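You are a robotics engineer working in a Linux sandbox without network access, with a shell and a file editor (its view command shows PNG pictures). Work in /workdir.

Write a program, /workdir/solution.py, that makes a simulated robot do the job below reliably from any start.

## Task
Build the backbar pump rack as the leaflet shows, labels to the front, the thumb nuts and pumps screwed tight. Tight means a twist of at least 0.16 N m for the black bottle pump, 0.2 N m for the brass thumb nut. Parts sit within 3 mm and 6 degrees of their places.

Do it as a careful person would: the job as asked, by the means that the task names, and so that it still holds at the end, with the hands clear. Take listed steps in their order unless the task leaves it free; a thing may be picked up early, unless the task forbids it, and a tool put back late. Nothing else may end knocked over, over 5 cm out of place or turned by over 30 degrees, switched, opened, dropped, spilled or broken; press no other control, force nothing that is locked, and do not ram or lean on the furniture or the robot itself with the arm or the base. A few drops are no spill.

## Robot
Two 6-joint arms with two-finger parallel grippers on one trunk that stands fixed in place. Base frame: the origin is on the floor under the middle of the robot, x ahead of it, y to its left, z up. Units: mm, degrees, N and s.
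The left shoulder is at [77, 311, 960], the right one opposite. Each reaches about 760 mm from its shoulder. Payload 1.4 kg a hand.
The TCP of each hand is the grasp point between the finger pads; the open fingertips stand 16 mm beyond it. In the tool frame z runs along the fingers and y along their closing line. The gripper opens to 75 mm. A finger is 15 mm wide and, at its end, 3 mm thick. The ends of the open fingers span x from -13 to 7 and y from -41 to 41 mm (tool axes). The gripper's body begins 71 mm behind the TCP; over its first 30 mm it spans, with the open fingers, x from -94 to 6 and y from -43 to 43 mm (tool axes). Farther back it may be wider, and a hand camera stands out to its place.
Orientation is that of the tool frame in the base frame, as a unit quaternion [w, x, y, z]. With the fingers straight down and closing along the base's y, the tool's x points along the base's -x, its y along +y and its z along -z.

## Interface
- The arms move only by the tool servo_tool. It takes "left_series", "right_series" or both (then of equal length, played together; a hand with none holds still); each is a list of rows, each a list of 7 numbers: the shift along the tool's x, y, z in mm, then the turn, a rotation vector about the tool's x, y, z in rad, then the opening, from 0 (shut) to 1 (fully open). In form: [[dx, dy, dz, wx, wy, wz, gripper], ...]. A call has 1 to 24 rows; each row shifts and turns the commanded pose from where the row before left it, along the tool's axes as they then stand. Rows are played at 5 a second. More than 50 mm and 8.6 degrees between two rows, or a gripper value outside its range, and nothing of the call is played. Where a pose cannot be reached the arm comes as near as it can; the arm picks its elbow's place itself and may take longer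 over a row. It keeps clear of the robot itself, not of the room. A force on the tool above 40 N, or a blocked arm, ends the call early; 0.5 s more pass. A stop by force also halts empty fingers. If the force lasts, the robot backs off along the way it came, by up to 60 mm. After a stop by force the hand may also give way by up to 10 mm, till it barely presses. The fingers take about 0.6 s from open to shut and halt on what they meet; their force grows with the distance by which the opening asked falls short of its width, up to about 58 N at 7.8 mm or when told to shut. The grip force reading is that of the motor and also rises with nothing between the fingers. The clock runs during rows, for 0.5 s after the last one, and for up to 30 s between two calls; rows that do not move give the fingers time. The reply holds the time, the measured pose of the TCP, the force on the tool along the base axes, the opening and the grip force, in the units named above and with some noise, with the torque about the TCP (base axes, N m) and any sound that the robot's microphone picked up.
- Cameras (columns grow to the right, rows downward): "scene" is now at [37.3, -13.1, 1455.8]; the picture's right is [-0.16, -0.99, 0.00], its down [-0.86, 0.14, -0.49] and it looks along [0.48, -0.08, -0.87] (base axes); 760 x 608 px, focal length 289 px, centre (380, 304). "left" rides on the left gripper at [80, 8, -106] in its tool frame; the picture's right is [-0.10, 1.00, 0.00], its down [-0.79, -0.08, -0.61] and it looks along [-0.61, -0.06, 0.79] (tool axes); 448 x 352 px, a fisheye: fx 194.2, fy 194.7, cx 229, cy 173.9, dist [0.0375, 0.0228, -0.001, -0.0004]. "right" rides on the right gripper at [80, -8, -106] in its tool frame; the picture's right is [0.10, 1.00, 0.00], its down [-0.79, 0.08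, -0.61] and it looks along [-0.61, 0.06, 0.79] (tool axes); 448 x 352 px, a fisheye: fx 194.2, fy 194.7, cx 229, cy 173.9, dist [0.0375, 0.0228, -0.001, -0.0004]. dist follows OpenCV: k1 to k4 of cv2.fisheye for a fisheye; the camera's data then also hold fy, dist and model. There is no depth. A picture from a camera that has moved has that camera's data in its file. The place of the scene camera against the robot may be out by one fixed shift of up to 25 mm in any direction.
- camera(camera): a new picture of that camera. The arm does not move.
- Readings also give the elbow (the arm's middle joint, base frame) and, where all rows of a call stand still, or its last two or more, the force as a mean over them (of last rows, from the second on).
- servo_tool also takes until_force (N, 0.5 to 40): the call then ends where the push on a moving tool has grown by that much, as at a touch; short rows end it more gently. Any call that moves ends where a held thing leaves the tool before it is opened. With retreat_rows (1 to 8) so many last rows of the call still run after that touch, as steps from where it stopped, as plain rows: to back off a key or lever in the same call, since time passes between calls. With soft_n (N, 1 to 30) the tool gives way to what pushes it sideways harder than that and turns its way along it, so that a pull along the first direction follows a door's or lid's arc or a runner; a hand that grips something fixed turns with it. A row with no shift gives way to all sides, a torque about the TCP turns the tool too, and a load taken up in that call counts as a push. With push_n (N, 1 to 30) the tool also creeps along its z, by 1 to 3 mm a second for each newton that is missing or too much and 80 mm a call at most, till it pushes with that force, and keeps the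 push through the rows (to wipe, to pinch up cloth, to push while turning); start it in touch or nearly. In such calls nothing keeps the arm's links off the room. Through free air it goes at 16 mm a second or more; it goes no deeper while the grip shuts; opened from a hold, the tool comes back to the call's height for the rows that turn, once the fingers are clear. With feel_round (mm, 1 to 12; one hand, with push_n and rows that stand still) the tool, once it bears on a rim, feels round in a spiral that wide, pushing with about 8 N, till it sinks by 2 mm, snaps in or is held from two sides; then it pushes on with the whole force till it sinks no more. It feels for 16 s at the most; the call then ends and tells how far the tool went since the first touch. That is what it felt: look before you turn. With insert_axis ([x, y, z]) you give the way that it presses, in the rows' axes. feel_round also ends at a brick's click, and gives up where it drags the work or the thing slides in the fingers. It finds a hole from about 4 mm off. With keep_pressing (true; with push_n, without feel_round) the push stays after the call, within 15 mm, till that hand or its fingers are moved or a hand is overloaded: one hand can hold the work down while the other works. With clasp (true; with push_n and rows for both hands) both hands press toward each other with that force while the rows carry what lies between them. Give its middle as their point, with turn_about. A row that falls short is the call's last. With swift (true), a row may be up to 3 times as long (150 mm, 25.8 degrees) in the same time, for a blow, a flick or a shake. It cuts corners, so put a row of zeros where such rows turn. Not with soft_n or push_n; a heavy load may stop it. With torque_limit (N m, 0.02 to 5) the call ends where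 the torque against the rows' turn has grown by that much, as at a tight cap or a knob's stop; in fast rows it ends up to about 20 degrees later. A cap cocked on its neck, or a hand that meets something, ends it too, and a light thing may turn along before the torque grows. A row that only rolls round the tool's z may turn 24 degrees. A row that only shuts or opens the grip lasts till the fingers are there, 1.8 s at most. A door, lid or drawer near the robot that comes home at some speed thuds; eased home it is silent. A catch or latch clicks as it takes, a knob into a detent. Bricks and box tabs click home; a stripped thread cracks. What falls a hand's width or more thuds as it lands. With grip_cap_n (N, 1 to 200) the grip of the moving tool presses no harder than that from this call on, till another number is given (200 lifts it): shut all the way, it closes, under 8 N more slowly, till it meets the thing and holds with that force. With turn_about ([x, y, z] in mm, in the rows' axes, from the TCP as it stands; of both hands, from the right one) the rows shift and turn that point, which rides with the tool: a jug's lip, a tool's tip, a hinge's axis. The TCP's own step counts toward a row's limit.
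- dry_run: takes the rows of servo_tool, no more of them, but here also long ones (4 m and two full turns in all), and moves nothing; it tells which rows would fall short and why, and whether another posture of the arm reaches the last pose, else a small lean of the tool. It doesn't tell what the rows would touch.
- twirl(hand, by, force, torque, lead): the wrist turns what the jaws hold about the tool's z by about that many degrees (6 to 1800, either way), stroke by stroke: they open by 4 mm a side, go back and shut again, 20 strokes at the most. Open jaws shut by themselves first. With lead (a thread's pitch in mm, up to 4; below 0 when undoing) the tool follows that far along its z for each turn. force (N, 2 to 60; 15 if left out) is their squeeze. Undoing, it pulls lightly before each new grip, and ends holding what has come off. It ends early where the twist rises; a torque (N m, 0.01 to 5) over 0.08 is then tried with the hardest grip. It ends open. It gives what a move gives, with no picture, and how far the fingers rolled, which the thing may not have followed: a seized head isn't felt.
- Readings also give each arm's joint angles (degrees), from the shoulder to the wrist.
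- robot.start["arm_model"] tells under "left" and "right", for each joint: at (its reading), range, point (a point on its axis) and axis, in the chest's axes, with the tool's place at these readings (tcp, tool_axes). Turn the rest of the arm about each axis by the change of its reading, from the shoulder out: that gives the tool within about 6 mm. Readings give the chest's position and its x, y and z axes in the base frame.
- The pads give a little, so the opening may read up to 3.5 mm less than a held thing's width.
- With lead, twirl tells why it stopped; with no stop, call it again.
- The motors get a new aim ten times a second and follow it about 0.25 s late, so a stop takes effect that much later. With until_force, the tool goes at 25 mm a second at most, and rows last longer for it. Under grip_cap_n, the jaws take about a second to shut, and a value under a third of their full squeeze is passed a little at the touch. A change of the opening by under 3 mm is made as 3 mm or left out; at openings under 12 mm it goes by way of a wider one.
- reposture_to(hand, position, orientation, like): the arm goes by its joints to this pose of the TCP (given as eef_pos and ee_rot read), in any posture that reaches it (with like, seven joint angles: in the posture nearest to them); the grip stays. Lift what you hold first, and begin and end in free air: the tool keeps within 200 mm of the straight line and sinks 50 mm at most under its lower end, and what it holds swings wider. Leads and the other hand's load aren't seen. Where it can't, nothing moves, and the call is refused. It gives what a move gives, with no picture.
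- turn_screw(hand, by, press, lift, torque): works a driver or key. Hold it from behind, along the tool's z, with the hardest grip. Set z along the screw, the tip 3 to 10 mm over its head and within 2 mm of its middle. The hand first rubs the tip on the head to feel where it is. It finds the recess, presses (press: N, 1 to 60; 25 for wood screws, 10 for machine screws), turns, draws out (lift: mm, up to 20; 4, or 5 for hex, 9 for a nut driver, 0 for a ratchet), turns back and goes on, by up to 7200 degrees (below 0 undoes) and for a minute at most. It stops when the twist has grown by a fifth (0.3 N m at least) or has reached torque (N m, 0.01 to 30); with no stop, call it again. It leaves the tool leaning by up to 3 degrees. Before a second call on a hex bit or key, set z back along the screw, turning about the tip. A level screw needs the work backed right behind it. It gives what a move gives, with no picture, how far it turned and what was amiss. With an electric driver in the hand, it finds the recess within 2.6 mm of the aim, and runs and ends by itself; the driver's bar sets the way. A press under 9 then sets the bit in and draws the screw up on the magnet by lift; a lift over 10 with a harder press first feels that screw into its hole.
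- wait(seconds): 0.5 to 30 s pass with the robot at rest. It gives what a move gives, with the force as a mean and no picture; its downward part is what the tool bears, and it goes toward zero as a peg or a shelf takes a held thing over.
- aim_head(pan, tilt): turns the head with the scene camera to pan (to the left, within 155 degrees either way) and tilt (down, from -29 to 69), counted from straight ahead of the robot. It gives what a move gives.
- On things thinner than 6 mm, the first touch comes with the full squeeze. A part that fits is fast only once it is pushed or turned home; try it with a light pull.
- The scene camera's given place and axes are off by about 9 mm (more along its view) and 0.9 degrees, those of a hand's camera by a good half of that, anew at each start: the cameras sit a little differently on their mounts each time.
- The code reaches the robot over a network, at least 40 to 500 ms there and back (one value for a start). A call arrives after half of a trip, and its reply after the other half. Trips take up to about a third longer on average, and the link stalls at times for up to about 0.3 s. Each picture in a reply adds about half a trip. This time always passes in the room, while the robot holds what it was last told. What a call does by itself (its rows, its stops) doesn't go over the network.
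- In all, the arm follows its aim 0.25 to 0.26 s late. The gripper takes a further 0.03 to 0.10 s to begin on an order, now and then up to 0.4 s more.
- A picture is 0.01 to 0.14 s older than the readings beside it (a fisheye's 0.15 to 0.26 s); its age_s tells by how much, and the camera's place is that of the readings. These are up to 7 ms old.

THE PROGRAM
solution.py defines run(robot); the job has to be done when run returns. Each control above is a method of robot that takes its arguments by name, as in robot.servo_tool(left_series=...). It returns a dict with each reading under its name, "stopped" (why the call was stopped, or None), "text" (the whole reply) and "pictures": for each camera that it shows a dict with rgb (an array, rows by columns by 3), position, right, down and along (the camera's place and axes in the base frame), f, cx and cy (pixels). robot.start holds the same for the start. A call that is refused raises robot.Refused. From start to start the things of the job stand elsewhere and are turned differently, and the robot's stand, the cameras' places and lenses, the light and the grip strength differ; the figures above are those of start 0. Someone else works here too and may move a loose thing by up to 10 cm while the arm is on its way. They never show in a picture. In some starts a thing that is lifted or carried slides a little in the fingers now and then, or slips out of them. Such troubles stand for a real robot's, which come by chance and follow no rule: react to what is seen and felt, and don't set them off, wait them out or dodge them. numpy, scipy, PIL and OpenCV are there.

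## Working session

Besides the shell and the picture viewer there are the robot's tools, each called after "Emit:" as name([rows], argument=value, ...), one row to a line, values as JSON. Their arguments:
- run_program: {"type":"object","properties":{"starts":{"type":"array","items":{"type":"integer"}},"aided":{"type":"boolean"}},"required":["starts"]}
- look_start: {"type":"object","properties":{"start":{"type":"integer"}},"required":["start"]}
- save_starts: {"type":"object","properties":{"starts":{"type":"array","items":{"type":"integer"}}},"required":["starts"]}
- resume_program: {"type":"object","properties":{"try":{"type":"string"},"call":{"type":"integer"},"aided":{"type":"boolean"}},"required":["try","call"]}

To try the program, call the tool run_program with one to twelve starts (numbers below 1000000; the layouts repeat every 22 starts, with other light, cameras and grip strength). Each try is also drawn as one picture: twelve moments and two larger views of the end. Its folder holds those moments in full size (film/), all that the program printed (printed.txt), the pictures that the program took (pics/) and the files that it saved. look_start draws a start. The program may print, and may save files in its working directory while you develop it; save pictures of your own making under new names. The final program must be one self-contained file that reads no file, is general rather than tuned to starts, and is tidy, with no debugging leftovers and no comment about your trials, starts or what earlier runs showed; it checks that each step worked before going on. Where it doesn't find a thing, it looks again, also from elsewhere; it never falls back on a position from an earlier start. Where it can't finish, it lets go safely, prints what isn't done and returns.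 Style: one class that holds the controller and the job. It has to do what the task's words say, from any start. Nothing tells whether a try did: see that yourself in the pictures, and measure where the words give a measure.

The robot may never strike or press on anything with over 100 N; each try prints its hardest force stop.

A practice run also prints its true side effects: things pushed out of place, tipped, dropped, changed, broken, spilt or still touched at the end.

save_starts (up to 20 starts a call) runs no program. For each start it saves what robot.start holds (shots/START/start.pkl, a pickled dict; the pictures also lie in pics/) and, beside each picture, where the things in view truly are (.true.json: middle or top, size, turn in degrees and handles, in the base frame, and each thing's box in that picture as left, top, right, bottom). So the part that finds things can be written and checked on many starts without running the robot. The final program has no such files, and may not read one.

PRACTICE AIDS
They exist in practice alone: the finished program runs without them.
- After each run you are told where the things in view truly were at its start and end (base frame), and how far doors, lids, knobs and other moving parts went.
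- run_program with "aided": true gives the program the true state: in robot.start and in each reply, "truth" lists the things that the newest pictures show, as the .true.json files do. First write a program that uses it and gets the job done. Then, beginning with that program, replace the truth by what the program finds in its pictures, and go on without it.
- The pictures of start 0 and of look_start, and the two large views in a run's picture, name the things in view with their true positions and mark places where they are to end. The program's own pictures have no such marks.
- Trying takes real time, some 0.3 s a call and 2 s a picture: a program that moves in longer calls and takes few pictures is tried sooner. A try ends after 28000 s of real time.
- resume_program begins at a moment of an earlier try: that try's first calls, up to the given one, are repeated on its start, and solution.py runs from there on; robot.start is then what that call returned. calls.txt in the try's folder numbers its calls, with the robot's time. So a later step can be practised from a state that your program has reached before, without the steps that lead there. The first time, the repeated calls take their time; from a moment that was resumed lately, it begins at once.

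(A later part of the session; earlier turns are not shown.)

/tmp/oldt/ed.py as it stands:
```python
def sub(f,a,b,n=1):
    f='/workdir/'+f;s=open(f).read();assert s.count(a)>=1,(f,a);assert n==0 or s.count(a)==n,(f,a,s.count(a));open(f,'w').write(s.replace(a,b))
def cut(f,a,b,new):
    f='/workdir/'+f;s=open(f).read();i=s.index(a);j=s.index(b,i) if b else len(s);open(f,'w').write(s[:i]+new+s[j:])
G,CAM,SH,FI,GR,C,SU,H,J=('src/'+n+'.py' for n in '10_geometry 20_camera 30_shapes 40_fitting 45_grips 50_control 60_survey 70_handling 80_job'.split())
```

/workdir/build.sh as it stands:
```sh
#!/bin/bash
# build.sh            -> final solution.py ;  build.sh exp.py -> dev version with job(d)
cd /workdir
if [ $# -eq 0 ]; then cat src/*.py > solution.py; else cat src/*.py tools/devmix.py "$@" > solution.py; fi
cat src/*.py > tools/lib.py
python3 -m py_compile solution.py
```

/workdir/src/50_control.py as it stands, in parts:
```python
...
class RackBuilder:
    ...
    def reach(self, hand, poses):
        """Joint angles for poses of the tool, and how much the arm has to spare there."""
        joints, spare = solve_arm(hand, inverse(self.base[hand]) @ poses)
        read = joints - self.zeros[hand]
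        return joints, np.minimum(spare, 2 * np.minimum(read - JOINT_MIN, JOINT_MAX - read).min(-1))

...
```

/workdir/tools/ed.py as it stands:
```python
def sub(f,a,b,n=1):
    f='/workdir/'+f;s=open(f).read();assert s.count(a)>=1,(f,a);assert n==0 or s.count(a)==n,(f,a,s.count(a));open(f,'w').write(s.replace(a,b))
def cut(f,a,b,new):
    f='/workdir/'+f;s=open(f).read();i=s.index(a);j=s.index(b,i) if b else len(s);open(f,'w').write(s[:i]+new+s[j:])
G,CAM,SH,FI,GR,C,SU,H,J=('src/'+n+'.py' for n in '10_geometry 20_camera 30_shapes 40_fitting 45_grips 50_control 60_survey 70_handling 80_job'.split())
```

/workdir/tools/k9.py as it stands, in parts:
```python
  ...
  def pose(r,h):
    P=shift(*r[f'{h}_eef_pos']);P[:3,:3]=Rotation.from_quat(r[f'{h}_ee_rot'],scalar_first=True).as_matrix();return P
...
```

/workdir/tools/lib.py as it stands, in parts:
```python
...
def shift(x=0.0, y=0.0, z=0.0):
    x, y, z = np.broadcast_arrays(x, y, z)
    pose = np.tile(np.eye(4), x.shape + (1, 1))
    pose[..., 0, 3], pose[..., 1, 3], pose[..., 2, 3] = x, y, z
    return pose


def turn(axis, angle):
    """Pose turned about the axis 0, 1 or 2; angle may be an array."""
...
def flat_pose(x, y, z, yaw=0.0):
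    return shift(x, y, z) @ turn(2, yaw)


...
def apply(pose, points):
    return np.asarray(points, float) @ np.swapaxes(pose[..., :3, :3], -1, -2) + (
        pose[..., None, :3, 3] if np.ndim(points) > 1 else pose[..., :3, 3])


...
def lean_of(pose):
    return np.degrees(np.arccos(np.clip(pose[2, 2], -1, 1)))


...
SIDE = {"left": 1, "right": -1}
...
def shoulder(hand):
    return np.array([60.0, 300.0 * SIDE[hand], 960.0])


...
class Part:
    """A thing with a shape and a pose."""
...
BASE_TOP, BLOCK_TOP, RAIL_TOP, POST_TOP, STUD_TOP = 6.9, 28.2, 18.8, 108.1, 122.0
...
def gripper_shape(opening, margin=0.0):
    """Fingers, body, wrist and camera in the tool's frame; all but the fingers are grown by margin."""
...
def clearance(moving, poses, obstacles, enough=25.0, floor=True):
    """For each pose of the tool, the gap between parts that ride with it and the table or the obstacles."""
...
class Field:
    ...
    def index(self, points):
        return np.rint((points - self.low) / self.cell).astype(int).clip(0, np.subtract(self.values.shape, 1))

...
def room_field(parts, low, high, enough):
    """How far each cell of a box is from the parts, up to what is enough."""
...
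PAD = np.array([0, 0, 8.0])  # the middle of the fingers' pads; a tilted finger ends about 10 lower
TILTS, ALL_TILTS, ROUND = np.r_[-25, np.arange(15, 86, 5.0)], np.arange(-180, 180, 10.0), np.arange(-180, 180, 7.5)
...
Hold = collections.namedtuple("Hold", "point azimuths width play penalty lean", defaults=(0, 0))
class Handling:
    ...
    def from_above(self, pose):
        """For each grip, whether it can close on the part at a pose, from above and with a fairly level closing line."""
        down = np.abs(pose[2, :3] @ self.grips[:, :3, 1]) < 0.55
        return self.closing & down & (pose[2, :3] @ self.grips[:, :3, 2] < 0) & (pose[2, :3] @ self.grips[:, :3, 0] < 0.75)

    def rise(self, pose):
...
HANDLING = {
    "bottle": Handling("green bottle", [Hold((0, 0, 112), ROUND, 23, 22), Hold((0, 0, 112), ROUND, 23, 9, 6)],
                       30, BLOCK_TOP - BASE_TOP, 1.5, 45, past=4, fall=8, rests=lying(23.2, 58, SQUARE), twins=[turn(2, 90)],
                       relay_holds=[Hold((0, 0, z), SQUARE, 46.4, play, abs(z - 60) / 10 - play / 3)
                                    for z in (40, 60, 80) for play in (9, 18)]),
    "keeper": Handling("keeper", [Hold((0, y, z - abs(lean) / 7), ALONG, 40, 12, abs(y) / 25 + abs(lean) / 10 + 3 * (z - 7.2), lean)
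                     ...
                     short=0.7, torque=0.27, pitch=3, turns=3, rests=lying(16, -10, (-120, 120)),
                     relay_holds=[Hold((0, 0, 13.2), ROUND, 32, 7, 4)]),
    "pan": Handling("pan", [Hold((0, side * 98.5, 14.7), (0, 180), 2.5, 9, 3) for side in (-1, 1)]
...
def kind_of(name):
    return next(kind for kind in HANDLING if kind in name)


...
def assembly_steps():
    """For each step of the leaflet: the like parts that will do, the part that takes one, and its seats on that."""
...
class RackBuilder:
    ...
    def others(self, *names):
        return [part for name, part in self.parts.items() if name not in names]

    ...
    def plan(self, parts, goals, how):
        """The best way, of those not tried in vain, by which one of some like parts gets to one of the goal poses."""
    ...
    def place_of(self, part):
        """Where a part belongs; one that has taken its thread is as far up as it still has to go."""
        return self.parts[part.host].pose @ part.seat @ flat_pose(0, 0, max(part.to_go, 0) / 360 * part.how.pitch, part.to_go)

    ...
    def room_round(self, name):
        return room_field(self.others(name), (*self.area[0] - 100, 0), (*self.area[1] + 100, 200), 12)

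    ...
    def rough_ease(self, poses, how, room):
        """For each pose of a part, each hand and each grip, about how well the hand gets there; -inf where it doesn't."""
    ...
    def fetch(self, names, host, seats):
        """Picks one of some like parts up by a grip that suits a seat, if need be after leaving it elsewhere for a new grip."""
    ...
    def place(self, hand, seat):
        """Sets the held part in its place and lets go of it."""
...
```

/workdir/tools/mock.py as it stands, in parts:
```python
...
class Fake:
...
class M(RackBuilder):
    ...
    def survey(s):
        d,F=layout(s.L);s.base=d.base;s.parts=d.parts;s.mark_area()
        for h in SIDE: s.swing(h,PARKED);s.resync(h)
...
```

```bash
cd /workdir/tools; export OMP_NUM_THREADS=1; cat > e3.py <<'E'
from ed import *
sub(GR,'''        down = np.abs(pose[2, :3] @ self.grips[:, :3, 1]) < 0.55
        return self.closing & down & (pose[2, :3] @ self.grips[:, :3, 2] < 0) & (pose[2, :3] @ self.grips[:, :3, 0] < 0.75)
''','''        back, across, along = (pose[2, :3] @ self.grips[:, :3, :3]).T
        return self.closing & (back < 0.75) & (np.abs(across) < 0.55) & (along < 0)
''')
E
python3 e3.py; cd ..; ./build.sh; cd tools; (timeout 500 python3 mock.py 0 plan,TROUBLE,relay $(seq 0 10) > /workdir/v/mock_new.txt 2>&1) &  timeout 500 python3 mock.py 0 plan,TROUBLE,relay $(seq 11 21) > /workdir/v/mock_new2.txt 2>&1; wait; cd ..; cat v/mock_new2.txt >> v/mock_new.txt; grep -c plan v/mock_old.txt v/mock_new.txt; diff <(grep -E "plan|TROU|relay|rack|Stop" v/mock_old.txt | cut -d' ' -f3-) <(grep -E "plan|TROU|relay|rack|Stop" v/mock_new.txt | cut -d' ' -f3-) | head -120
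```

```text
v/mock_old.txt:312
v/mock_new.txt:312
3,4c3,5
< plan green bottle left [ 2.8 10.  35.5 40.8] -12.5 65.0 23.0
< plan green bottle right [ 8.  10.  55.6 65.8] 75.0 50.0 23.0
---
> relay 8.9 [-115.8  -59.4    0.     0.     0.    60. ]
> plan green bottle left [ 8.  10.  55.6 65.8] -20.0 70.0 23.0
> plan green bottle right [ 8.9 10.  75.1 85.4] 60.0 50.0 23.0
81,82c82,84
< plan nut 1 right [ 7.6  9.  71.9 76.8] 5.0 45.0 25.5
< plan nut 1 left [ 7.6  9.  71.9 76.8] 15.0 50.0 25.5
---
> relay 7.1 [-23.   45.    6.9   0.    0.   60. ]
> plan nut 1 right [ 7.1  8.6 62.5 67.4] -25.0 40.0 25.5
> plan nut 1 left [ 6.9  8.6 63.2 73.9] -37.5 50.0 25.5
199c201,202
< plan orange bottle left [ 9.2 10.  64.9 76.1] -45.0 80.0 23.0
---
> relay 0.3 [-23.   45.    6.9   0.    0.    0. ]
> plan orange bottle left [ 8.9 10.  66.6 76.6] -45.0 80.0 23.0
279,280c282,284
< plan nut 2 right [ 6.9  8.9 53.2 58.4] 14.0 25.0 25.5
< plan nut 2 right [  8.1   8.9 101.5 103.7] 82.5 45.0 25.5
---
> relay 8.5 [  47.2 -353.8    0.     0.     0.   120. ]
> plan nut 2 right [  8.5   8.9 110.5 114.8] -61.0 20.0 25.5
> plan nut 2 right [  7.9   8.9 111.4 111.4] 22.5 40.0 25.5
```

```bash
cd /workdir/tools; export OMP_NUM_THREADS=1; cat > cover.py <<'E'
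"""cover.py KINDS N [seed] [move]: planner coverage for randomly fallen parts (move: with the mock's arms)"""
import sys;A=sys.argv[1:];sys.argv=['',0,'plan,TROUBLE,relay' if len(A)>3 else '']
exec(open('mock.py').read())
import collections,time
MOVE=len(A)>3
STEPS={'bottle':(0,1,2),'keeper':(3,),'nut':(4,5),'pump':(6,7,8),'pan':(9,),'grate':(10,),'tag':(11,12,13)}
class P(M):
    def take(s,plan):
        s.hops.append('%s%d'%(plan.hand[0],round(plan.worth)))
        if MOVE: return super().take(plan)
        h=s.held[plan.hand]=s.parts.pop(plan.name)
    def set_down(s,hand,pose):
        s.hops[-1]+='>%d'%lean_of(pose)
        if MOVE: return super().set_down(hand,pose)
        h=s.held[hand];h.pose=pose;s.parts[h.name]=h;s.held[hand]=None
    def inspect(s,*a): return super().inspect(*a) if MOVE else True
lib.fit=lambda loose,parts,views,*a,**k:(np.full(len(parts),.8),np.full(len(parts),50),np.zeros(6))
S=assembly_steps()
for kind in A[0].split(','):
  ok=0
  for i in range(int(A[1])):
    seed=i+int(A[2]);rng=np.random.default_rng(seed);R=Fake(rng);d=R.d=P(R);d.L=int(rng.integers(22));d.survey();d.hops=[];k=rng.choice(STEPS[kind])
    for names,host,seats in S[:k]:
        n=next(n for n in names if n not in d.built);p=d.parts[n];p.host,p.seat,p.to_go,p.how=host,seats[0],0,HANDLING[kind_of(n)];p.pose=d.place_of(p);d.built.append(n)
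    names,host,seats=S[k];names=[n for n in names if n not in d.built];part=d.parts[names[0]];how=HANDLING[kind]
    a,b=part.pose[:3,3],(d.parts[host].pose@seats[0])[:3,3]
    rests={'bottle':how.rests[1:],'nut':how.rests[[1,1,5]],'pump':how.rests[1:],'tag':how.rests[[1,1,1,2,0]]}.get(kind,how.rests)
    if kind=='tag': rests=[how.rests[1]]*4+[shift(z=2.3)@turn(1,-90)@shift(z=-18),np.eye(4)]
    rest=rests[rng.integers(len(rests))]
    for _ in range(3000):
        at=a+(b-a)*rng.random()+rng.normal(size=3)*{'tag':15}.get(kind,45)
        pose=flat_pose(*at[:2],rng.choice([0,BASE_TOP]),rng.normal()*15 if kind=='tag' else rng.uniform(0,360))@rest
        on=abs(at[0])<55 and abs(at[1])<135
        if on!=(apply(pose,part.shape.skin)[:,2].min()>3): continue
        if np.all((at[:2]>d.area[0])&(at[:2]<d.area[1])) and clearance([Part('l',part.shape,np.eye(4))],[shift(z=1)@pose],d.others(part.name),floor=False)[0]>.3: break
    else: print('no pose');continue
    part.pose=pose;t=time.time()
    try:
        h=d.fetch(names,host,seats)
        if MOVE: d.place(h,seats[0])
        r='ok';ok+=1
    except Trouble as e: r=str(e)
    print(kind,seed,'L',d.L,'k',k,at[:2].round(),'lean %d'%lean_of(pose),'axis',pose[:2,2].round(1),d.hops,r,'%.0fs'%(time.time()-t),flush=True)
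  print('==',kind,ok,'of',A[1])
E
(timeout 560 python3 cover.py bottle,tag,keeper 16 0 > ../v/c1.txt 2>&1) & timeout 560 python3 cover.py pump,nut,pan 14 0 > ../v/c2.txt 2>&1; wait; cat ../v/c1.txt ../v/c2.txt
```

```text
Traceback (most recent call last):
  File "/workdir/tools/cover.py", line 27, in <module>
    rests={'bottle':how.rests[1:],'nut':how.rests[[1,1,5]],'pump':how.rests[1:],'tag':how.rests[[1,1,1,2,0]]}.get(kind,how.rests)
                                        ~~~~~~~~~^^^^^^^^^
IndexError: index 5 is out of bounds for axis 0 with size 5
Traceback (most recent call last):
  File "/workdir/tools/cover.py", line 27, in <module>
    rests={'bottle':how.rests[1:],'nut':how.rests[[1,1,5]],'pump':how.rests[1:],'tag':how.rests[[1,1,1,2,0]]}.get(kind,how.rests)
                                        ~~~~~~~~~^^^^^^^^^
IndexError: index 5 is out of bounds for axis 0 with size 3
```

```bash
cd /workdir/tools; export OMP_NUM_THREADS=1; python3 - <<'E'
from ed import *
sub('tools/cover.py',"rests={'bottle':how.rests[1:],'nut':how.rests[[1,1,5]],'pump':how.rests[1:],'tag':how.rests[[1,1,1,2,0]]}.get(kind,how.rests)","rests=how.rests[[1,1,5]] if kind=='nut' else how.rests[len(how.rests)>1:]")
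E
(timeout 560 python3 cover.py bottle,tag,keeper 16 0 > ../v/c1.txt 2>&1) & timeout 560 python3 cover.py pump,nut,pan 14 0 > ../v/c2.txt 2>&1; wait; cat ../v/c1.txt ../v/c2.txt
```

```text
bottle 0 L 18 k 1 [113. 222.] lean 90 axis [0.4 0.9] [] no grip takes the orange bottle to its place 9s
bottle 1 L 10 k 1 [-140.  237.] lean 90 axis [ 1.  -0.1] ['l4>90', 'r13>0', 'r9'] ok 22s
bottle 2 L 18 k 0 [  1. 187.] lean 90 axis [ 0.2 -1. ] ['r-8>90', 'r14>0', 'r10'] ok 14s
bottle 3 L 17 k 0 [ 68. 174.] lean 90 axis [1.  0.2] [] no grip takes the purple bottle to its place 7s
bottle 4 L 15 k 2 [126. 242.] lean 90 axis [0.7 0.7] [] no grip takes the green bottle to its place 11s
bottle 5 L 14 k 2 [-200.  213.] lean 90 axis [0.3 1. ] ['l3>0', 'r9'] ok 10s
bottle 6 L 9 k 1 [-180.  340.] lean 90 axis [-0.3 -1. ] ['l8>0', 'r9'] ok 10s
bottle 7 L 20 k 1 [  1. 372.] lean 90 axis [-0.7  0.7] ['l12>0', 'l10'] ok 12s
bottle 8 L 15 k 0 [-152.  353.] lean 90 axis [-0.7 -0.7] ['l-5>0', 'l10'] ok 10s
bottle 9 L 9 k 2 [ 40. 182.] lean 90 axis [1. 0.] ['l0>90', 'r5>0', 'r9'] ok 19s
bottle 10 L 17 k 2 [-170.  310.] lean 90 axis [0.6 0.8] ['l6>0', 'r9'] ok 8s
bottle 11 L 2 k 0 [143. 273.] lean 90 axis [0.2 1. ] [] no grip takes the purple bottle to its place 6s
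bottle 12 L 13 k 0 [ 80. 186.] lean 90 axis [ 0.7 -0.7] [] no grip takes the purple bottle to its place 8s
bottle 13 L 19 k 2 [ 47. 376.] lean 90 axis [0.9 0.5] [] no grip takes the green bottle to its place 10s
bottle 14 L 3 k 2 [122. 230.] lean 90 axis [-0.7 -0.7] [] no grip takes the green bottle to its place 15s
bottle 15 L 20 k 2 [103.  82.] lean 90 axis [0. 1.] [] no grip takes the green bottle to its place 12s
== bottle 8 of 16
tag 0 L 18 k 12 [-102.  -19.] lean 90 axis [ 1.  -0.3] ['r3>90', 'r1'] ok 4s
tag 1 L 10 k 12 [-153.   38.] lean 90 axis [-1.  -0.3] ['r4>90', 'r6>0', 'l6'] ok 7s
tag 2 L 18 k 11 [-94.  30.] lean 90 axis [ 1. -0.] ['r-2>90', 'r1'] ok 4s
tag 3 L 17 k 11 [-98.  48.] lean 90 axis [ 1.  -0.1] ['r2>90', 'r-2'] ok 4s
tag 4 L 15 k 13 [-113.  -16.] lean 0 axis [0. 0.] ['l6'] ok 0s
tag 5 L 14 k 13 [-99. -27.] lean 90 axis [ 1.  -0.2] ['r1>90', 'r0'] ok 4s
tag 6 L 9 k 12 [-131.  -14.] lean 90 axis [1. 0.] ['r4>90', 'r0'] ok 3s
tag 7 L 20 k 12 [-121.  -35.] lean 90 axis [-1.   0.1] ['r-7>0', 'l9'] ok 4s
tag 8 L 15 k 11 [-111.  -11.] lean 90 axis [ 0.9 -0.3] ['l1>90', 'l0'] ok 3s
tag 9 L 9 k 13 [-95.  18.] lean 0 axis [0. 0.] ['r8'] ok 0s
tag 10 L 17 k 13 [-98. -31.] lean 90 axis [ 1.  -0.1] ['r2>90', 'r0'] ok 3s
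tag 11 L 2 k 11 [-103.   66.] lean 90 axis [-1.  -0.1] ['r-1>90', 'r0>0', 'l8'] ok 6s
tag 12 L 13 k 11 [-117.   53.] lean 0 axis [0. 0.] ['l7'] ok 0s
tag 13 L 19 k 13 [-169.   85.] lean 90 axis [-1.   0.1] ['l4>90', 'l6>0', 'r7'] ok 8s
tag 14 L 3 k 13 [-95.  -3.] lean 90 axis [ 1. -0.] ['r-2>90', 'r0'] ok 4s
tag 15 L 20 k 13 [-147.   31.] lean 90 axis [-1.  -0.2] ['r2>90', 'r6>0', 'l8'] ok 8s
== tag 16 of 16
keeper 0 L 18 k 3 [   1. -130.] lean 0 axis [0. 0.] ['r-10'] ok 1s
keeper 1 L 10 k 3 [ -13. -205.] lean 0 axis [0. 0.] ['r-13'] ok 7s
keeper 2 L 18 k 3 [100.  33.] lean 0 axis [0. 0.] [] no grip takes the keeper to its place 2s
no pose
keeper 4 L 15 k 3 [-109. -128.] lean 0 axis [0. 0.] ['l-10'] ok 2s
keeper 5 L 14 k 3 [-114. -107.] lean 0 axis [0. 0.] ['r-17'] ok 4s
no pose
keeper 7 L 20 k 3 [  -2. -134.] lean 0 axis [0. 0.] ['l0'] ok 0s
keeper 8 L 15 k 3 [-109. -145.] lean 0 axis [0. 0.] ['l-9'] ok 2s
keeper 9 L 9 k 3 [ -41. -132.] lean 0 axis [0. 0.] ['r0'] ok 0s
keeper 10 L 17 k 3 [104.  -4.] lean 0 axis [0. 0.] [] no grip takes the keeper to its place 1s
keeper 11 L 2 k 3 [  -3. -132.] lean 0 axis [0. 0.] ['l-5'] ok 0s
keeper 12 L 13 k 3 [  24. -255.] lean 0 axis [0. 0.] ['r-17'] ok 1s
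keeper 13 L 19 k 3 [   2. -127.] lean 0 axis [0. 0.] ['l-15'] ok 10s
keeper 14 L 3 k 3 [107. -65.] lean 0 axis [0. 0.] [] no grip takes the keeper to its place 1s
keeper 15 L 20 k 3 [ -74. -280.] lean 0 axis [0. 0.] ['l-14'] ok 6s
== keeper 11 of 16
pump 0 L 18 k 7 [ -8. 248.] lean 90 axis [-0.8 -0.6] [] no grip takes the pump 2 to its place 2s
pump 1 L 10 k 7 [-15. 226.] lean 90 axis [ 1.  -0.1] ['l-8>90', 'l-9>0', 'r6'] ok 5s
pump 2 L 18 k 6 [-39. 252.] lean 90 axis [-0.6 -0.8] [] no grip takes the pump 1 to its place 4s
pump 3 L 17 k 6 [-178.  223.] lean 90 axis [ 0.5 -0.9] ['l-2>0', 'l4'] ok 2s
pump 4 L 15 k 8 [-21. 218.] lean 90 axis [ 0.9 -0.4] [] no grip takes the pump 3 to its place 7s
pump 5 L 14 k 8 [ 40. 256.] lean 90 axis [ 0.6 -0.8] [] no grip takes the pump 3 to its place 3s
pump 6 L 9 k 7 [ -0. 224.] lean 90 axis [-0.4 -0.9] ['l4>0', 'r6'] ok 2s
pump 7 L 20 k 7 [-55. 116.] lean 90 axis [0.3 1. ] ['l-8>0', 'l8'] ok 3s
pump 8 L 15 k 6 [-94. 242.] lean 90 axis [-0.8 -0.5] ['l-5>0', 'l7'] ok 3s
pump 9 L 9 k 8 [ 79. 207.] lean 90 axis [ 0.6 -0.8] [] no grip takes the pump 3 to its place 2s
pump 10 L 17 k 8 [ 63. 243.] lean 90 axis [ 0.2 -1. ] [] no grip takes the pump 3 to its place 4s
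pump 11 L 2 k 6 [-27. 216.] lean 90 axis [0.6 0.8] ['l-2>90', 'l4>0', 'l6'] ok 6s
pump 12 L 13 k 6 [-29. 221.] lean 90 axis [ 0.7 -0.7] [] no grip takes the pump 1 to its place 3s
pump 13 L 19 k 8 [-36. 187.] lean 90 axis [-1.  -0.2] ['l4>0', 'l9'] ok 2s
== pump 7 of 14
nut 0 L 18 k 5 [-170. -319.] lean 180 axis [-0. -0.] ['r1>90'] no grip takes the nut 2 to its place 116s
nut 1 L 10 k 5 [-134. -293.] lean 90 axis [ 1.  -0.1] ['r6>90'] no grip takes the nut 2 to its place 110s
nut 2 L 18 k 4 [-111. -280.] lean 180 axis [-0.  0.] ['r1>90'] no grip takes the nut 1 to its place 91s
nut 3 L 17 k 4 [-27.  43.] lean 180 axis [-0.  0.] ['l-1>90', 'l7>0', 'l8'] ok 129s
```

```bash
cd /workdir/tools; export OMP_NUM_THREADS=1; python3 - <<'E'
from ed import *
sub(GR,"(np.abs(across) < 0.55)","(np.abs(across) < 0.85)")
sub('tools/cover.py',"    except Trouble as e: r=str(e)\n","""    except Trouble as e:
        r='FAIL';p=d.parts.get(names[0]);rel=how.relay
        if p:
          for h in SIDE:
            rows=np.flatnonzero(rel.from_above(p.pose));T=p.pose@rel.grips[rows];sp=d.reach(h,T)[1];G=[Part('g',gripper_shape(round(w),2),np.eye(4)) for w in rel.openings[rows]]
            fl=np.array([apply(t,g.shape.skin)[:,2].min() for t,g in zip(T,G)]);c=np.flatnonzero((sp>2)&(fl>.5));blk=collections.Counter()
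            for j in c:
                b=[o.name for o in d.others(p.name) if np.linalg.norm(o.pose[:2,3]-p.pose[:2,3])<420 and clearance([G[j]],T[[j]],[o],floor=False)[0]<.5];blk['+'.join(b) or 'free']+=1
            r+=f' | {h[0]} r={np.linalg.norm((apply(d.base[h],shoulder(h))-p.pose[:3,3])[:2]):.0f} best {sp[fl>.5].max():.0f} {dict(blk.most_common(3))} free {blk["free"]}'
        else: r+=str(e)
""")
E
cd ..; ./build.sh; cd tools; (timeout 560 python3 cover.py bottle 16 0 > ../v/c1.txt 2>&1) & timeout 560 python3 cover.py pump 20 0 > ../v/c2.txt 2>&1; wait; cat ../v/c1.txt ../v/c2.txt
```

```text
bottle 0 L 18 k 1 [113. 222.] lean 90 axis [0.4 0.9] [] FAIL | l r=884 best -247 {} free 0 | r r=611 best 38 {'rack+purple bottle': 5, 'rack+stand+purple bottle': 2, 'rack+leaflet+purple bottle': 1} free 0 9s
bottle 1 L 10 k 1 [-140.  237.] lean 90 axis [ 1.  -0.1] ['l4>90', 'r13>0', 'r9'] ok 23s
bottle 2 L 18 k 0 [  1. 187.] lean 90 axis [ 0.2 -1. ] ['r-8>90', 'r14>0', 'r10'] ok 15s
bottle 3 L 17 k 0 [ 68. 174.] lean 90 axis [1.  0.2] [] FAIL | l r=507 best 89 {'rack': 22} free 0 | r r=640 best 3 {'rack': 2} free 0 8s
bottle 4 L 15 k 2 [126. 242.] lean 90 axis [0.7 0.7] [] FAIL | l r=503 best 97 {'rack+stand': 13, 'stand': 4, 'stand+pump 3': 3} free 0 | r r=754 best -96 {} free 0 12s
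bottle 5 L 14 k 2 [-200.  213.] lean 90 axis [0.3 1. ] ['l3>0', 'r9'] ok 8s
bottle 6 L 9 k 1 [-180.  340.] lean 90 axis [-0.3 -1. ] ['l8>0', 'r9'] ok 9s
bottle 7 L 20 k 1 [  1. 372.] lean 90 axis [-0.7  0.7] ['l12>0', 'l10'] ok 14s
bottle 8 L 15 k 0 [-152.  353.] lean 90 axis [-0.7 -0.7] ['l-5>0', 'l10'] ok 12s
bottle 9 L 9 k 2 [ 40. 182.] lean 90 axis [1. 0.] ['l0>90', 'r5>0', 'r9'] ok 24s
bottle 10 L 17 k 2 [-170.  310.] lean 90 axis [0.6 0.8] ['l6>0', 'r9'] ok 11s
bottle 11 L 2 k 0 [143. 273.] lean 90 axis [0.2 1. ] [] FAIL | l r=601 best 84 {'stand+pump 3': 12, 'pump 3': 2} free 0 | r r=798 best -143 {} free 0 9s
bottle 12 L 13 k 0 [ 80. 186.] lean 90 axis [ 0.7 -0.7] [] FAIL | l r=506 best 116 {'stand+pump 2': 10, 'stand+pump 2+pump 3': 10, 'stand': 2} free 0 | r r=738 best -37 {} free 0 9s
bottle 13 L 19 k 2 [ 47. 376.] lean 90 axis [0.9 0.5] [] FAIL | l r=489 best 136 {'stand': 14, 'stand+pump 1+pump 2': 6, 'stand+pump 1': 4} free 2 | r r=890 best -221 {} free 0 12s
bottle 14 L 3 k 2 [122. 230.] lean 90 axis [-0.7 -0.7] [] FAIL | l r=626 best 113 {'rack+purple bottle': 30, 'rack': 6, 'stand+pump 3': 5} free 0 | r r=858 best -42 {} free 0 18s
bottle 15 L 20 k 2 [103.  82.] lean 90 axis [0. 1.] [] FAIL | l r=590 best 68 {'rack+stand+purple bottle+pump 3': 8, 'rack+stand+pump 3': 6, 'stand+pump 3': 5} free 0 | r r=717 best -92 {} free 0 15s
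== bottle 8 of 16
pump 0 L 18 k 7 [ -8. 248.] lean 90 axis [-0.8 -0.6] [] FAIL | l r=780 best -74 {} free 0 | r r=593 best 108 {'stand': 5, 'stand+holder': 2} free 0 3s
pump 1 L 10 k 7 [-15. 226.] lean 90 axis [ 1.  -0.1] ['l-8>90', 'l-9>0', 'r6'] ok 7s
pump 2 L 18 k 6 [-39. 252.] lean 90 axis [-0.6 -0.8] [] FAIL | l r=752 best -67 {} free 0 | r r=579 best 109 {'stand+pump 2': 4, 'stand': 4, 'holder': 2} free 0 6s
pump 3 L 17 k 6 [-178.  223.] lean 90 axis [ 0.5 -0.9] ['l-2>0', 'l4'] ok 2s
pump 4 L 15 k 8 [-21. 218.] lean 90 axis [ 0.9 -0.4] [] FAIL | l r=403 best 126 {'stand': 14, 'rack+keeper+nut 1': 8, 'stand+keeper+nut 1': 2} free 0 | r r=705 best -99 {} free 0 9s
pump 5 L 14 k 8 [ 40. 256.] lean 90 axis [ 0.6 -0.8] [] FAIL | l r=513 best 98 {'stand': 11, 'stand+keeper': 2, 'stand+keeper+nut 1': 1} free 0 | r r=760 best -153 {} free 0 4s
pump 6 L 9 k 7 [ -0. 224.] lean 90 axis [-0.4 -0.9] ['l4>0', 'r6'] ok 2s
pump 7 L 20 k 7 [-55. 116.] lean 90 axis [0.3 1. ] ['l-8>0', 'l8'] ok 3s
pump 8 L 15 k 6 [-94. 242.] lean 90 axis [-0.8 -0.5] ['l-5>0', 'l7'] ok 4s
pump 9 L 9 k 8 [ 79. 207.] lean 90 axis [ 0.6 -0.8] [] FAIL | l r=581 best 83 {'stand': 6, 'stand+keeper+nut 1': 1} free 0 | r r=689 best -87 {} free 0 2s
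pump 10 L 17 k 8 [ 63. 243.] lean 90 axis [ 0.2 -1. ] [] FAIL | l r=540 best 67 {'stand': 25, 'rack+keeper+nut 1': 4, 'rack+stand+keeper+nut 1': 3} free 0 | r r=727 best -61 {} free 0 6s
pump 11 L 2 k 6 [-27. 216.] lean 90 axis [0.6 0.8] ['l-2>90', 'l4>0', 'l6'] ok 7s
pump 12 L 13 k 6 [-29. 221.] lean 90 axis [ 0.7 -0.7] [] FAIL | l r=450 best 124 {'stand+pump 2': 9, 'rack+keeper+nut 1': 4, 'stand+keeper': 3} free 0 | r r=690 best -89 {} free 0 4s
pump 13 L 19 k 8 [-36. 187.] lean 90 axis [-1.  -0.2] ['l4>0', 'l9'] ok 2s
pump 14 L 3 k 8 [ 65. 201.] lean 90 axis [1. 0.] ['l-3>90', 'l8>0', 'l8'] ok 6s
pump 15 L 20 k 8 [ 77. 187.] lean 90 axis [0. 1.] [] FAIL | l r=543 best 58 {'stand': 7, 'rack+keeper+nut 1': 5, 'rack+purple bottle+keeper+nut 1': 4} free 0 | r r=817 best -138 {} free 0 5s
pump 16 L 11 k 7 [ 35. 182.] lean 90 axis [-0.7 -0.7] [] FAIL | l r=506 best 106 {'rack+purple bottle+keeper+nut 1': 12, 'rack+purple bottle+keeper': 6, 'rack+purple bottle': 4} free 2 | r r=695 best 16 {'rack+purple bottle+keeper+nut 1': 2} free 0 7s
pump 17 L 16 k 8 [ -4. 235.] lean 90 axis [-0.5 -0.8] ['l3>0', 'l9'] ok 3s
pump 18 L 19 k 7 [ 74. 153.] lean 90 axis [ 1.  -0.1] [] FAIL | l r=550 best 126 {'rack+keeper+nut 1': 6, 'keeper+nut 1': 2, 'keeper': 1} free 0 | r r=789 best -124 {} free 0 4s
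pump 19 L 12 k 7 [ 52. 149.] lean 90 axis [-0.5  0.8] [] FAIL | l r=468 best 125 {'rack+purple bottle+keeper+nut 1': 11, 'rack+stand+keeper+nut 1': 6, 'stand': 4} free 0 | r r=697 best -82 {} free 0 7s
== pump 9 of 20
```

```bash
cd /workdir/tools; export OMP_NUM_THREADS=1; python3 - <<'E'
from ed import *
sub(GR,"relay_holds=[Hold((0, 0, 13.2), ROUND, 32, 7, 4)]","relay_holds=[Hold((0, 0, 13.2), ROUND, 32, 7, 4), Hold((0, 0, 38), ROUND, 22.6, 12, 4)]\n                     + [Hold((0, 0, z), ROUND, 4.6, 14, 4) for z in (-40, -80)]")
s=open('cover.py').read()
i=s.index("    part.pose=pose;t=time.time()")
open('cover2.py','w').write(s[:i]+'''    part.pose=pose;t=time.time();rel=how.relay;room=d.room_round(part.name);res=[]
    own=room_field([part],pose[:3,3]-150,pose[:3,3]+150,8)
    for sk in ([(0,0)],[(15,0),(-15,0),(0,15),(0,-15)],[(15,15),(15,-15),(-15,15),(-15,-15)],[(x,z) for x in (-15,0,15) for z in (-30,30)]+[(x,z) for z in (-15,0,15) for x in (-30,30)]):
        n=0;best=-99
        for x,z in sk:
            r=copy.copy(rel);r.grips=rel.grips@shift(*PAD)@turn(0,x)@turn(2,z)@shift(*-PAD)
            skew=np.hypot(x,z);r.openings=np.minimum(rel.openings+rel.widths*(1/np.cos(np.radians(skew))-1)+np.radians(skew)*20,75)
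            e=d.rough_ease([pose],r,room)[0]
            for j,g in np.argwhere(np.isfinite(e)):
                G=Part('g',gripper_shape(round(r.openings[g]),2),np.eye(4));T=pose@r.grips[g]
                if clearance([G],[T,shift(z=15)@T@shift(z=-25)],d.others(part.name)).min()>.5 and clearance([G],[T],[part],floor=False)[0]>1: n+=1;best=max(best,e[j,g])
        res.append((n,round(best)))
    print(kind,seed,'L',d.L,at[:2].round(),'axis',pose[:2,2].round(1),res,flush=True)
''')
E
cd ..; ./build.sh; cd tools; (timeout 560 python3 cover2.py bottle 30 0 > ../v/c1.txt 2>&1) & timeout 560 python3 cover2.py pump 30 0 > ../v/c2.txt 2>&1; wait; cat ../v/c1.txt ../v/c2.txt
```

```text
bottle 0 L 18 [113. 222.] axis [0.4 0.9] [(0, -99), (0, -99), (0, -99), (0, -99)]
bottle 1 L 10 [-140.  237.] axis [ 1.  -0.1] [(6, -3), (0, -99), (0, -99), (0, -99)]
bottle 2 L 18 [  1. 187.] axis [ 0.2 -1. ] [(3, -2), (1, -4), (0, -99), (0, -99)]
bottle 3 L 17 [ 68. 174.] axis [1.  0.2] [(0, -99), (0, -99), (0, -99), (0, -99)]
bottle 4 L 15 [126. 242.] axis [0.7 0.7] [(0, -99), (0, -99), (0, -99), (0, -99)]
bottle 5 L 14 [-200.  213.] axis [0.3 1. ] [(112, -1), (13, -1), (0, -99), (0, -99)]
bottle 6 L 9 [-180.  340.] axis [-0.3 -1. ] [(164, 0), (35, -1), (33, -3), (4, -1)]
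bottle 7 L 20 [  1. 372.] axis [-0.7  0.7] [(94, -1), (26, -1), (30, -1), (4, -4)]
bottle 8 L 15 [-152.  353.] axis [-0.7 -0.7] [(8, -3), (2, -4), (3, -4), (0, -99)]
bottle 9 L 9 [ 40. 182.] axis [1. 0.] [(10, -1), (0, -99), (0, -99), (0, -99)]
bottle 10 L 17 [-170.  310.] axis [0.6 0.8] [(58, 0), (24, 0), (2, -6), (4, 0)]
bottle 11 L 2 [143. 273.] axis [0.2 1. ] [(0, -99), (0, -99), (0, -99), (0, -99)]
bottle 12 L 13 [ 80. 186.] axis [ 0.7 -0.7] [(0, -99), (0, -99), (0, -99), (0, -99)]
bottle 13 L 19 [ 47. 376.] axis [0.9 0.5] [(0, -99), (0, -99), (0, -99), (0, -99)]
bottle 14 L 3 [122. 230.] axis [-0.7 -0.7] [(0, -99), (1, -8), (0, -99), (0, -99)]
bottle 15 L 20 [103.  82.] axis [0. 1.] [(0, -99), (0, -99), (0, -99), (0, -99)]
bottle 16 L 11 [-164.  261.] axis [-0.2  1. ] [(64, -1), (31, 0), (25, -1), (4, -1)]
bottle 17 L 16 [-117.  220.] axis [ 0.9 -0.5] [(38, 0), (24, 0), (0, -99), (4, 0)]
bottle 18 L 19 [ 40. 194.] axis [-0.3 -1. ] [(11, -2), (2, -4), (5, -3), (0, -99)]
bottle 19 L 12 [ 50. 174.] axis [-0.9  0.4] [(9, -1), (1, -2), (4, -1), (0, -99)]
bottle 20 L 19 [-118.  213.] axis [0.8 0.6] [(11, -1), (0, -99), (0, -99), (0, -99)]
bottle 21 L 6 [ 20. 380.] axis [1.  0.1] [(28, 0), (0, -99), (0, -99), (0, -99)]
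bottle 22 L 16 [ 80. 215.] axis [-0.9 -0.5] [(15, 0), (2, 0), (12, 0), (0, -99)]
bottle 23 L 0 [ 52. 201.] axis [-0.9 -0.5] [(24, 0), (4, -2), (20, -1), (0, -99)]
bottle 24 L 8 [ 12. 202.] axis [ 1.  -0.1] [(4, -7), (0, -99), (0, -99), (0, -99)]
bottle 25 L 11 [182. 322.] axis [ 0.6 -0.8] [(0, -99), (0, -99), (0, -99), (0, -99)]
bottle 26 L 18 [ 54. 204.] axis [ 0.9 -0.3] [(1, -15), (1, -15), (0, -99), (0, -99)]
bottle 27 L 0 [141. 377.] axis [ 0.6 -0.8] [(0, -99), (0, -99), (0, -99), (0, -99)]
bottle 28 L 14 [-64. 198.] axis [ 0.1 -1. ] [(64, -1), (33, -1), (17, -2), (4, -1)]
bottle 29 L 20 [-132.  179.] axis [0. 1.] [(41, -1), (1, -11), (1, -13), (0, -99)]
pump 0 L 18 [ -8. 248.] axis [-0.8 -0.6] [(0, -99), (1, -2), (1, -4), (1, 0)]
pump 1 L 10 [-15. 226.] axis [ 1.  -0.1] [(32, -1), (30, -1), (19, -1), (12, -4)]
pump 2 L 18 [-39. 252.] axis [-0.6 -0.8] [(0, -99), (0, -99), (2, -3), (0, -99)]
pump 3 L 17 [-178.  223.] axis [ 0.5 -0.9] [(138, -1), (222, 0), (141, 0), (231, 0)]
pump 4 L 15 [-21. 218.] axis [ 0.9 -0.4] [(24, -1), (14, -1), (6, -1), (4, -4)]
pump 5 L 14 [ 40. 256.] axis [ 0.6 -0.8] [(9, -6), (2, -8), (5, -5), (4, -5)]
pump 6 L 9 [ -0. 224.] axis [-0.4 -0.9] [(21, -1), (23, -1), (22, -2), (24, -1)]
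pump 7 L 20 [-55. 116.] axis [0.3 1. ] [(90, 0), (133, 0), (89, 0), (217, 0)]
pump 8 L 15 [-94. 242.] axis [-0.8 -0.5] [(6, -4), (2, -7), (5, -5), (2, -3)]
pump 9 L 9 [ 79. 207.] axis [ 0.6 -0.8] [(0, -99), (0, -99), (0, -99), (0, -99)]
pump 10 L 17 [ 63. 243.] axis [ 0.2 -1. ] [(8, -3), (9, -2), (6, -3), (9, -4)]
pump 11 L 2 [-27. 216.] axis [0.6 0.8] [(39, 0), (97, -1), (60, 0), (118, -1)]
pump 12 L 13 [-29. 221.] axis [ 0.7 -0.7] [(12, -1), (7, -1), (0, -99), (2, -3)]
pump 13 L 19 [-36. 187.] axis [-1.  -0.2] [(24, 0), (48, 0), (45, 0), (48, 0)]
pump 14 L 3 [ 65. 201.] axis [1. 0.] [(23, 0), (35, 0), (22, 0), (39, 0)]
pump 15 L 20 [ 77. 187.] axis [0. 1.] [(1, -2), (0, -99), (0, -99), (0, -99)]
pump 16 L 11 [ 35. 182.] axis [-0.7 -0.7] [(2, -7), (4, -2), (2, -11), (0, -99)]
pump 17 L 16 [ -4. 235.] axis [-0.5 -0.8] [(25, -1), (32, -2), (22, -1), (35, -1)]
pump 18 L 19 [ 74. 153.] axis [ 1.  -0.1] [(11, 0), (28, 0), (18, 0), (17, 0)]
pump 19 L 12 [ 52. 149.] axis [-0.5  0.8] [(0, -99), (0, -99), (0, -99), (0, -99)]
pump 20 L 19 [-135.  220.] axis [1. 0.] [(63, 0), (77, 0), (49, 0), (77, 0)]
pump 21 L 6 [ 79. 204.] axis [-0.9 -0.3] [(3, -2), (8, 0), (7, 0), (6, -1)]
pump 22 L 16 [ 75. 170.] axis [0.8 0.6] [(0, -99), (0, -99), (0, -99), (0, -99)]
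pump 23 L 0 [-23. 223.] axis [-0.9 -0.5] [(4, -2), (6, -2), (13, -1), (3, -1)]
pump 24 L 8 [-117.  352.] axis [-0.5  0.9] [(52, -1), (64, -1), (54, -1), (68, 0)]
```

```bash
cd /workdir; pgrep -fa "cover|mock" ; ./build.sh && echo built; wc -l src/*.py | tail -1; cat src/72_relays.py | sed -n 30,85p
```

```text
built
  2340 total
                on_table = np.all((points[..., :2] > self.area[0] - 20) & (points[..., :2] < self.area[1] + 20), (1, 2))
                poses += list(turned[on_table & (np.minimum(room.at(points), room.at(points - 8 * Z) + 7).min(1) > 7.5)])
        return np.reshape(poses, (-1, 4, 4))

    def rough_ease(self, poses, how, room):
        """For each pose of a part, each hand and each grip, about how well the hand gets there; -inf where it doesn't."""
        ease = np.full((len(poses), len(SIDE), len(how.grips)), -np.inf, np.float32)
        skins = np.array([gripper_shape(round(opening), 2).skin for opening in how.openings], np.float32)
        for (i, pose), (j, hand) in itertools.product(enumerate(poses), enumerate(SIDE)):
            rows = np.flatnonzero(how.from_above(pose))
            tools = pose @ how.grips[rows]
            worth = self.ease(hand, np.stack([tools, shift(z=15) @ tools @ shift(z=-25), shift(z=how.rise(pose)) @ tools], 1), [0])[0]
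            rows, tools, worth = (values[np.isfinite(worth)] for values in (rows, tools, worth))
            points = apply(tools, skins[rows])
            clear = (points[..., 2].min(1) > 0.5) & (room.at(points).min(1) > -1.5)
            ease[i, j, rows[clear]] = (worth + room.at(points + 7 * Z).min(1).clip(None, 8) / 2 - 4)[clear]
        return ease

    def plan_relay(self, parts, goals, how, direct):
        """A plan that leaves one of some like parts where it is easiest to get on to a goal, and that pose.

        What each pose is worth is reckoned roughly, from the goals backward over up to three more relays.
        """
        relay, best, top = how.relay, None, direct.worth + 6 if direct else -np.inf
        for part in parts:
            room = self.room_round(part.name)
            stops = self.rest_poses(part.name, how.rests[:1] if upright(part.pose) else how.rests, room)
            ready = upright(stops) | (not how.stands)
            worth, there = np.full(len(stops), -np.inf), self.rough_ease(stops, relay, room)
            last = self.rough_ease(shift(z=how.depth) @ goals, how, room).max(0) - how.penalties + 10
            worth[ready] = (self.rough_ease(stops[ready], how, room) + last).max((1, 2))
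            for _ in range(3 * bool(len(stops))):
                onward = (there + worth[:, None, None]).max(0) - relay.penalties - RELAY_COST
                worth = np.maximum(worth, (there + onward).max((1, 2)))
            here = self.rough_ease([part.pose], relay, room) - relay.penalties - [self.staleness(part.name, hand, relay.grips) for hand in SIDE]
            total, found = worth + (there + here).max((1, 2)) / 2, 0
            for k in [k for k in np.argsort(-total)[:40] if np.isfinite(total[k])]:
                first = found < 6 and self.plan([part], stops[[k]], relay)
                if first:
                    second = ready[k] and self.plan([Part(part.name, part.shape, stops[k])], goals, how)
                    value = max(second.worth if second else -np.inf, worth[k] - RELAY_COST) + min(first.worth, 4) / 2 - 2
                    found += 1
                    if value > top:
                        best, top = (first, stops[k]), value
        self.say("relay", top, best and to_twist(best[1]))
        return best

    def put_away(self, hand):
        """Puts what the hand holds back where it stood, or else leaves it wherever that is easiest."""
        held, room = self.held[hand], self.room_round(None)
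        how = copy.copy(HANDLING[kind_of(held.name)].relay)
        how.grips, how.openings, how.closing = inverse(held.pose)[None], [held.opening], np.ones(1, bool)
        poses = np.r_[[held.source], self.rest_poses(held.name, how.rests, room)]
        worth = self.rough_ease(poses, how, room)[:, list(SIDE).index(hand), 0] + 8 * upright(poses)
        worth[0] += 6 if lean_of(held.source) < 3 else -10
        self.set_down(hand, poses[worth.argmax()])
```

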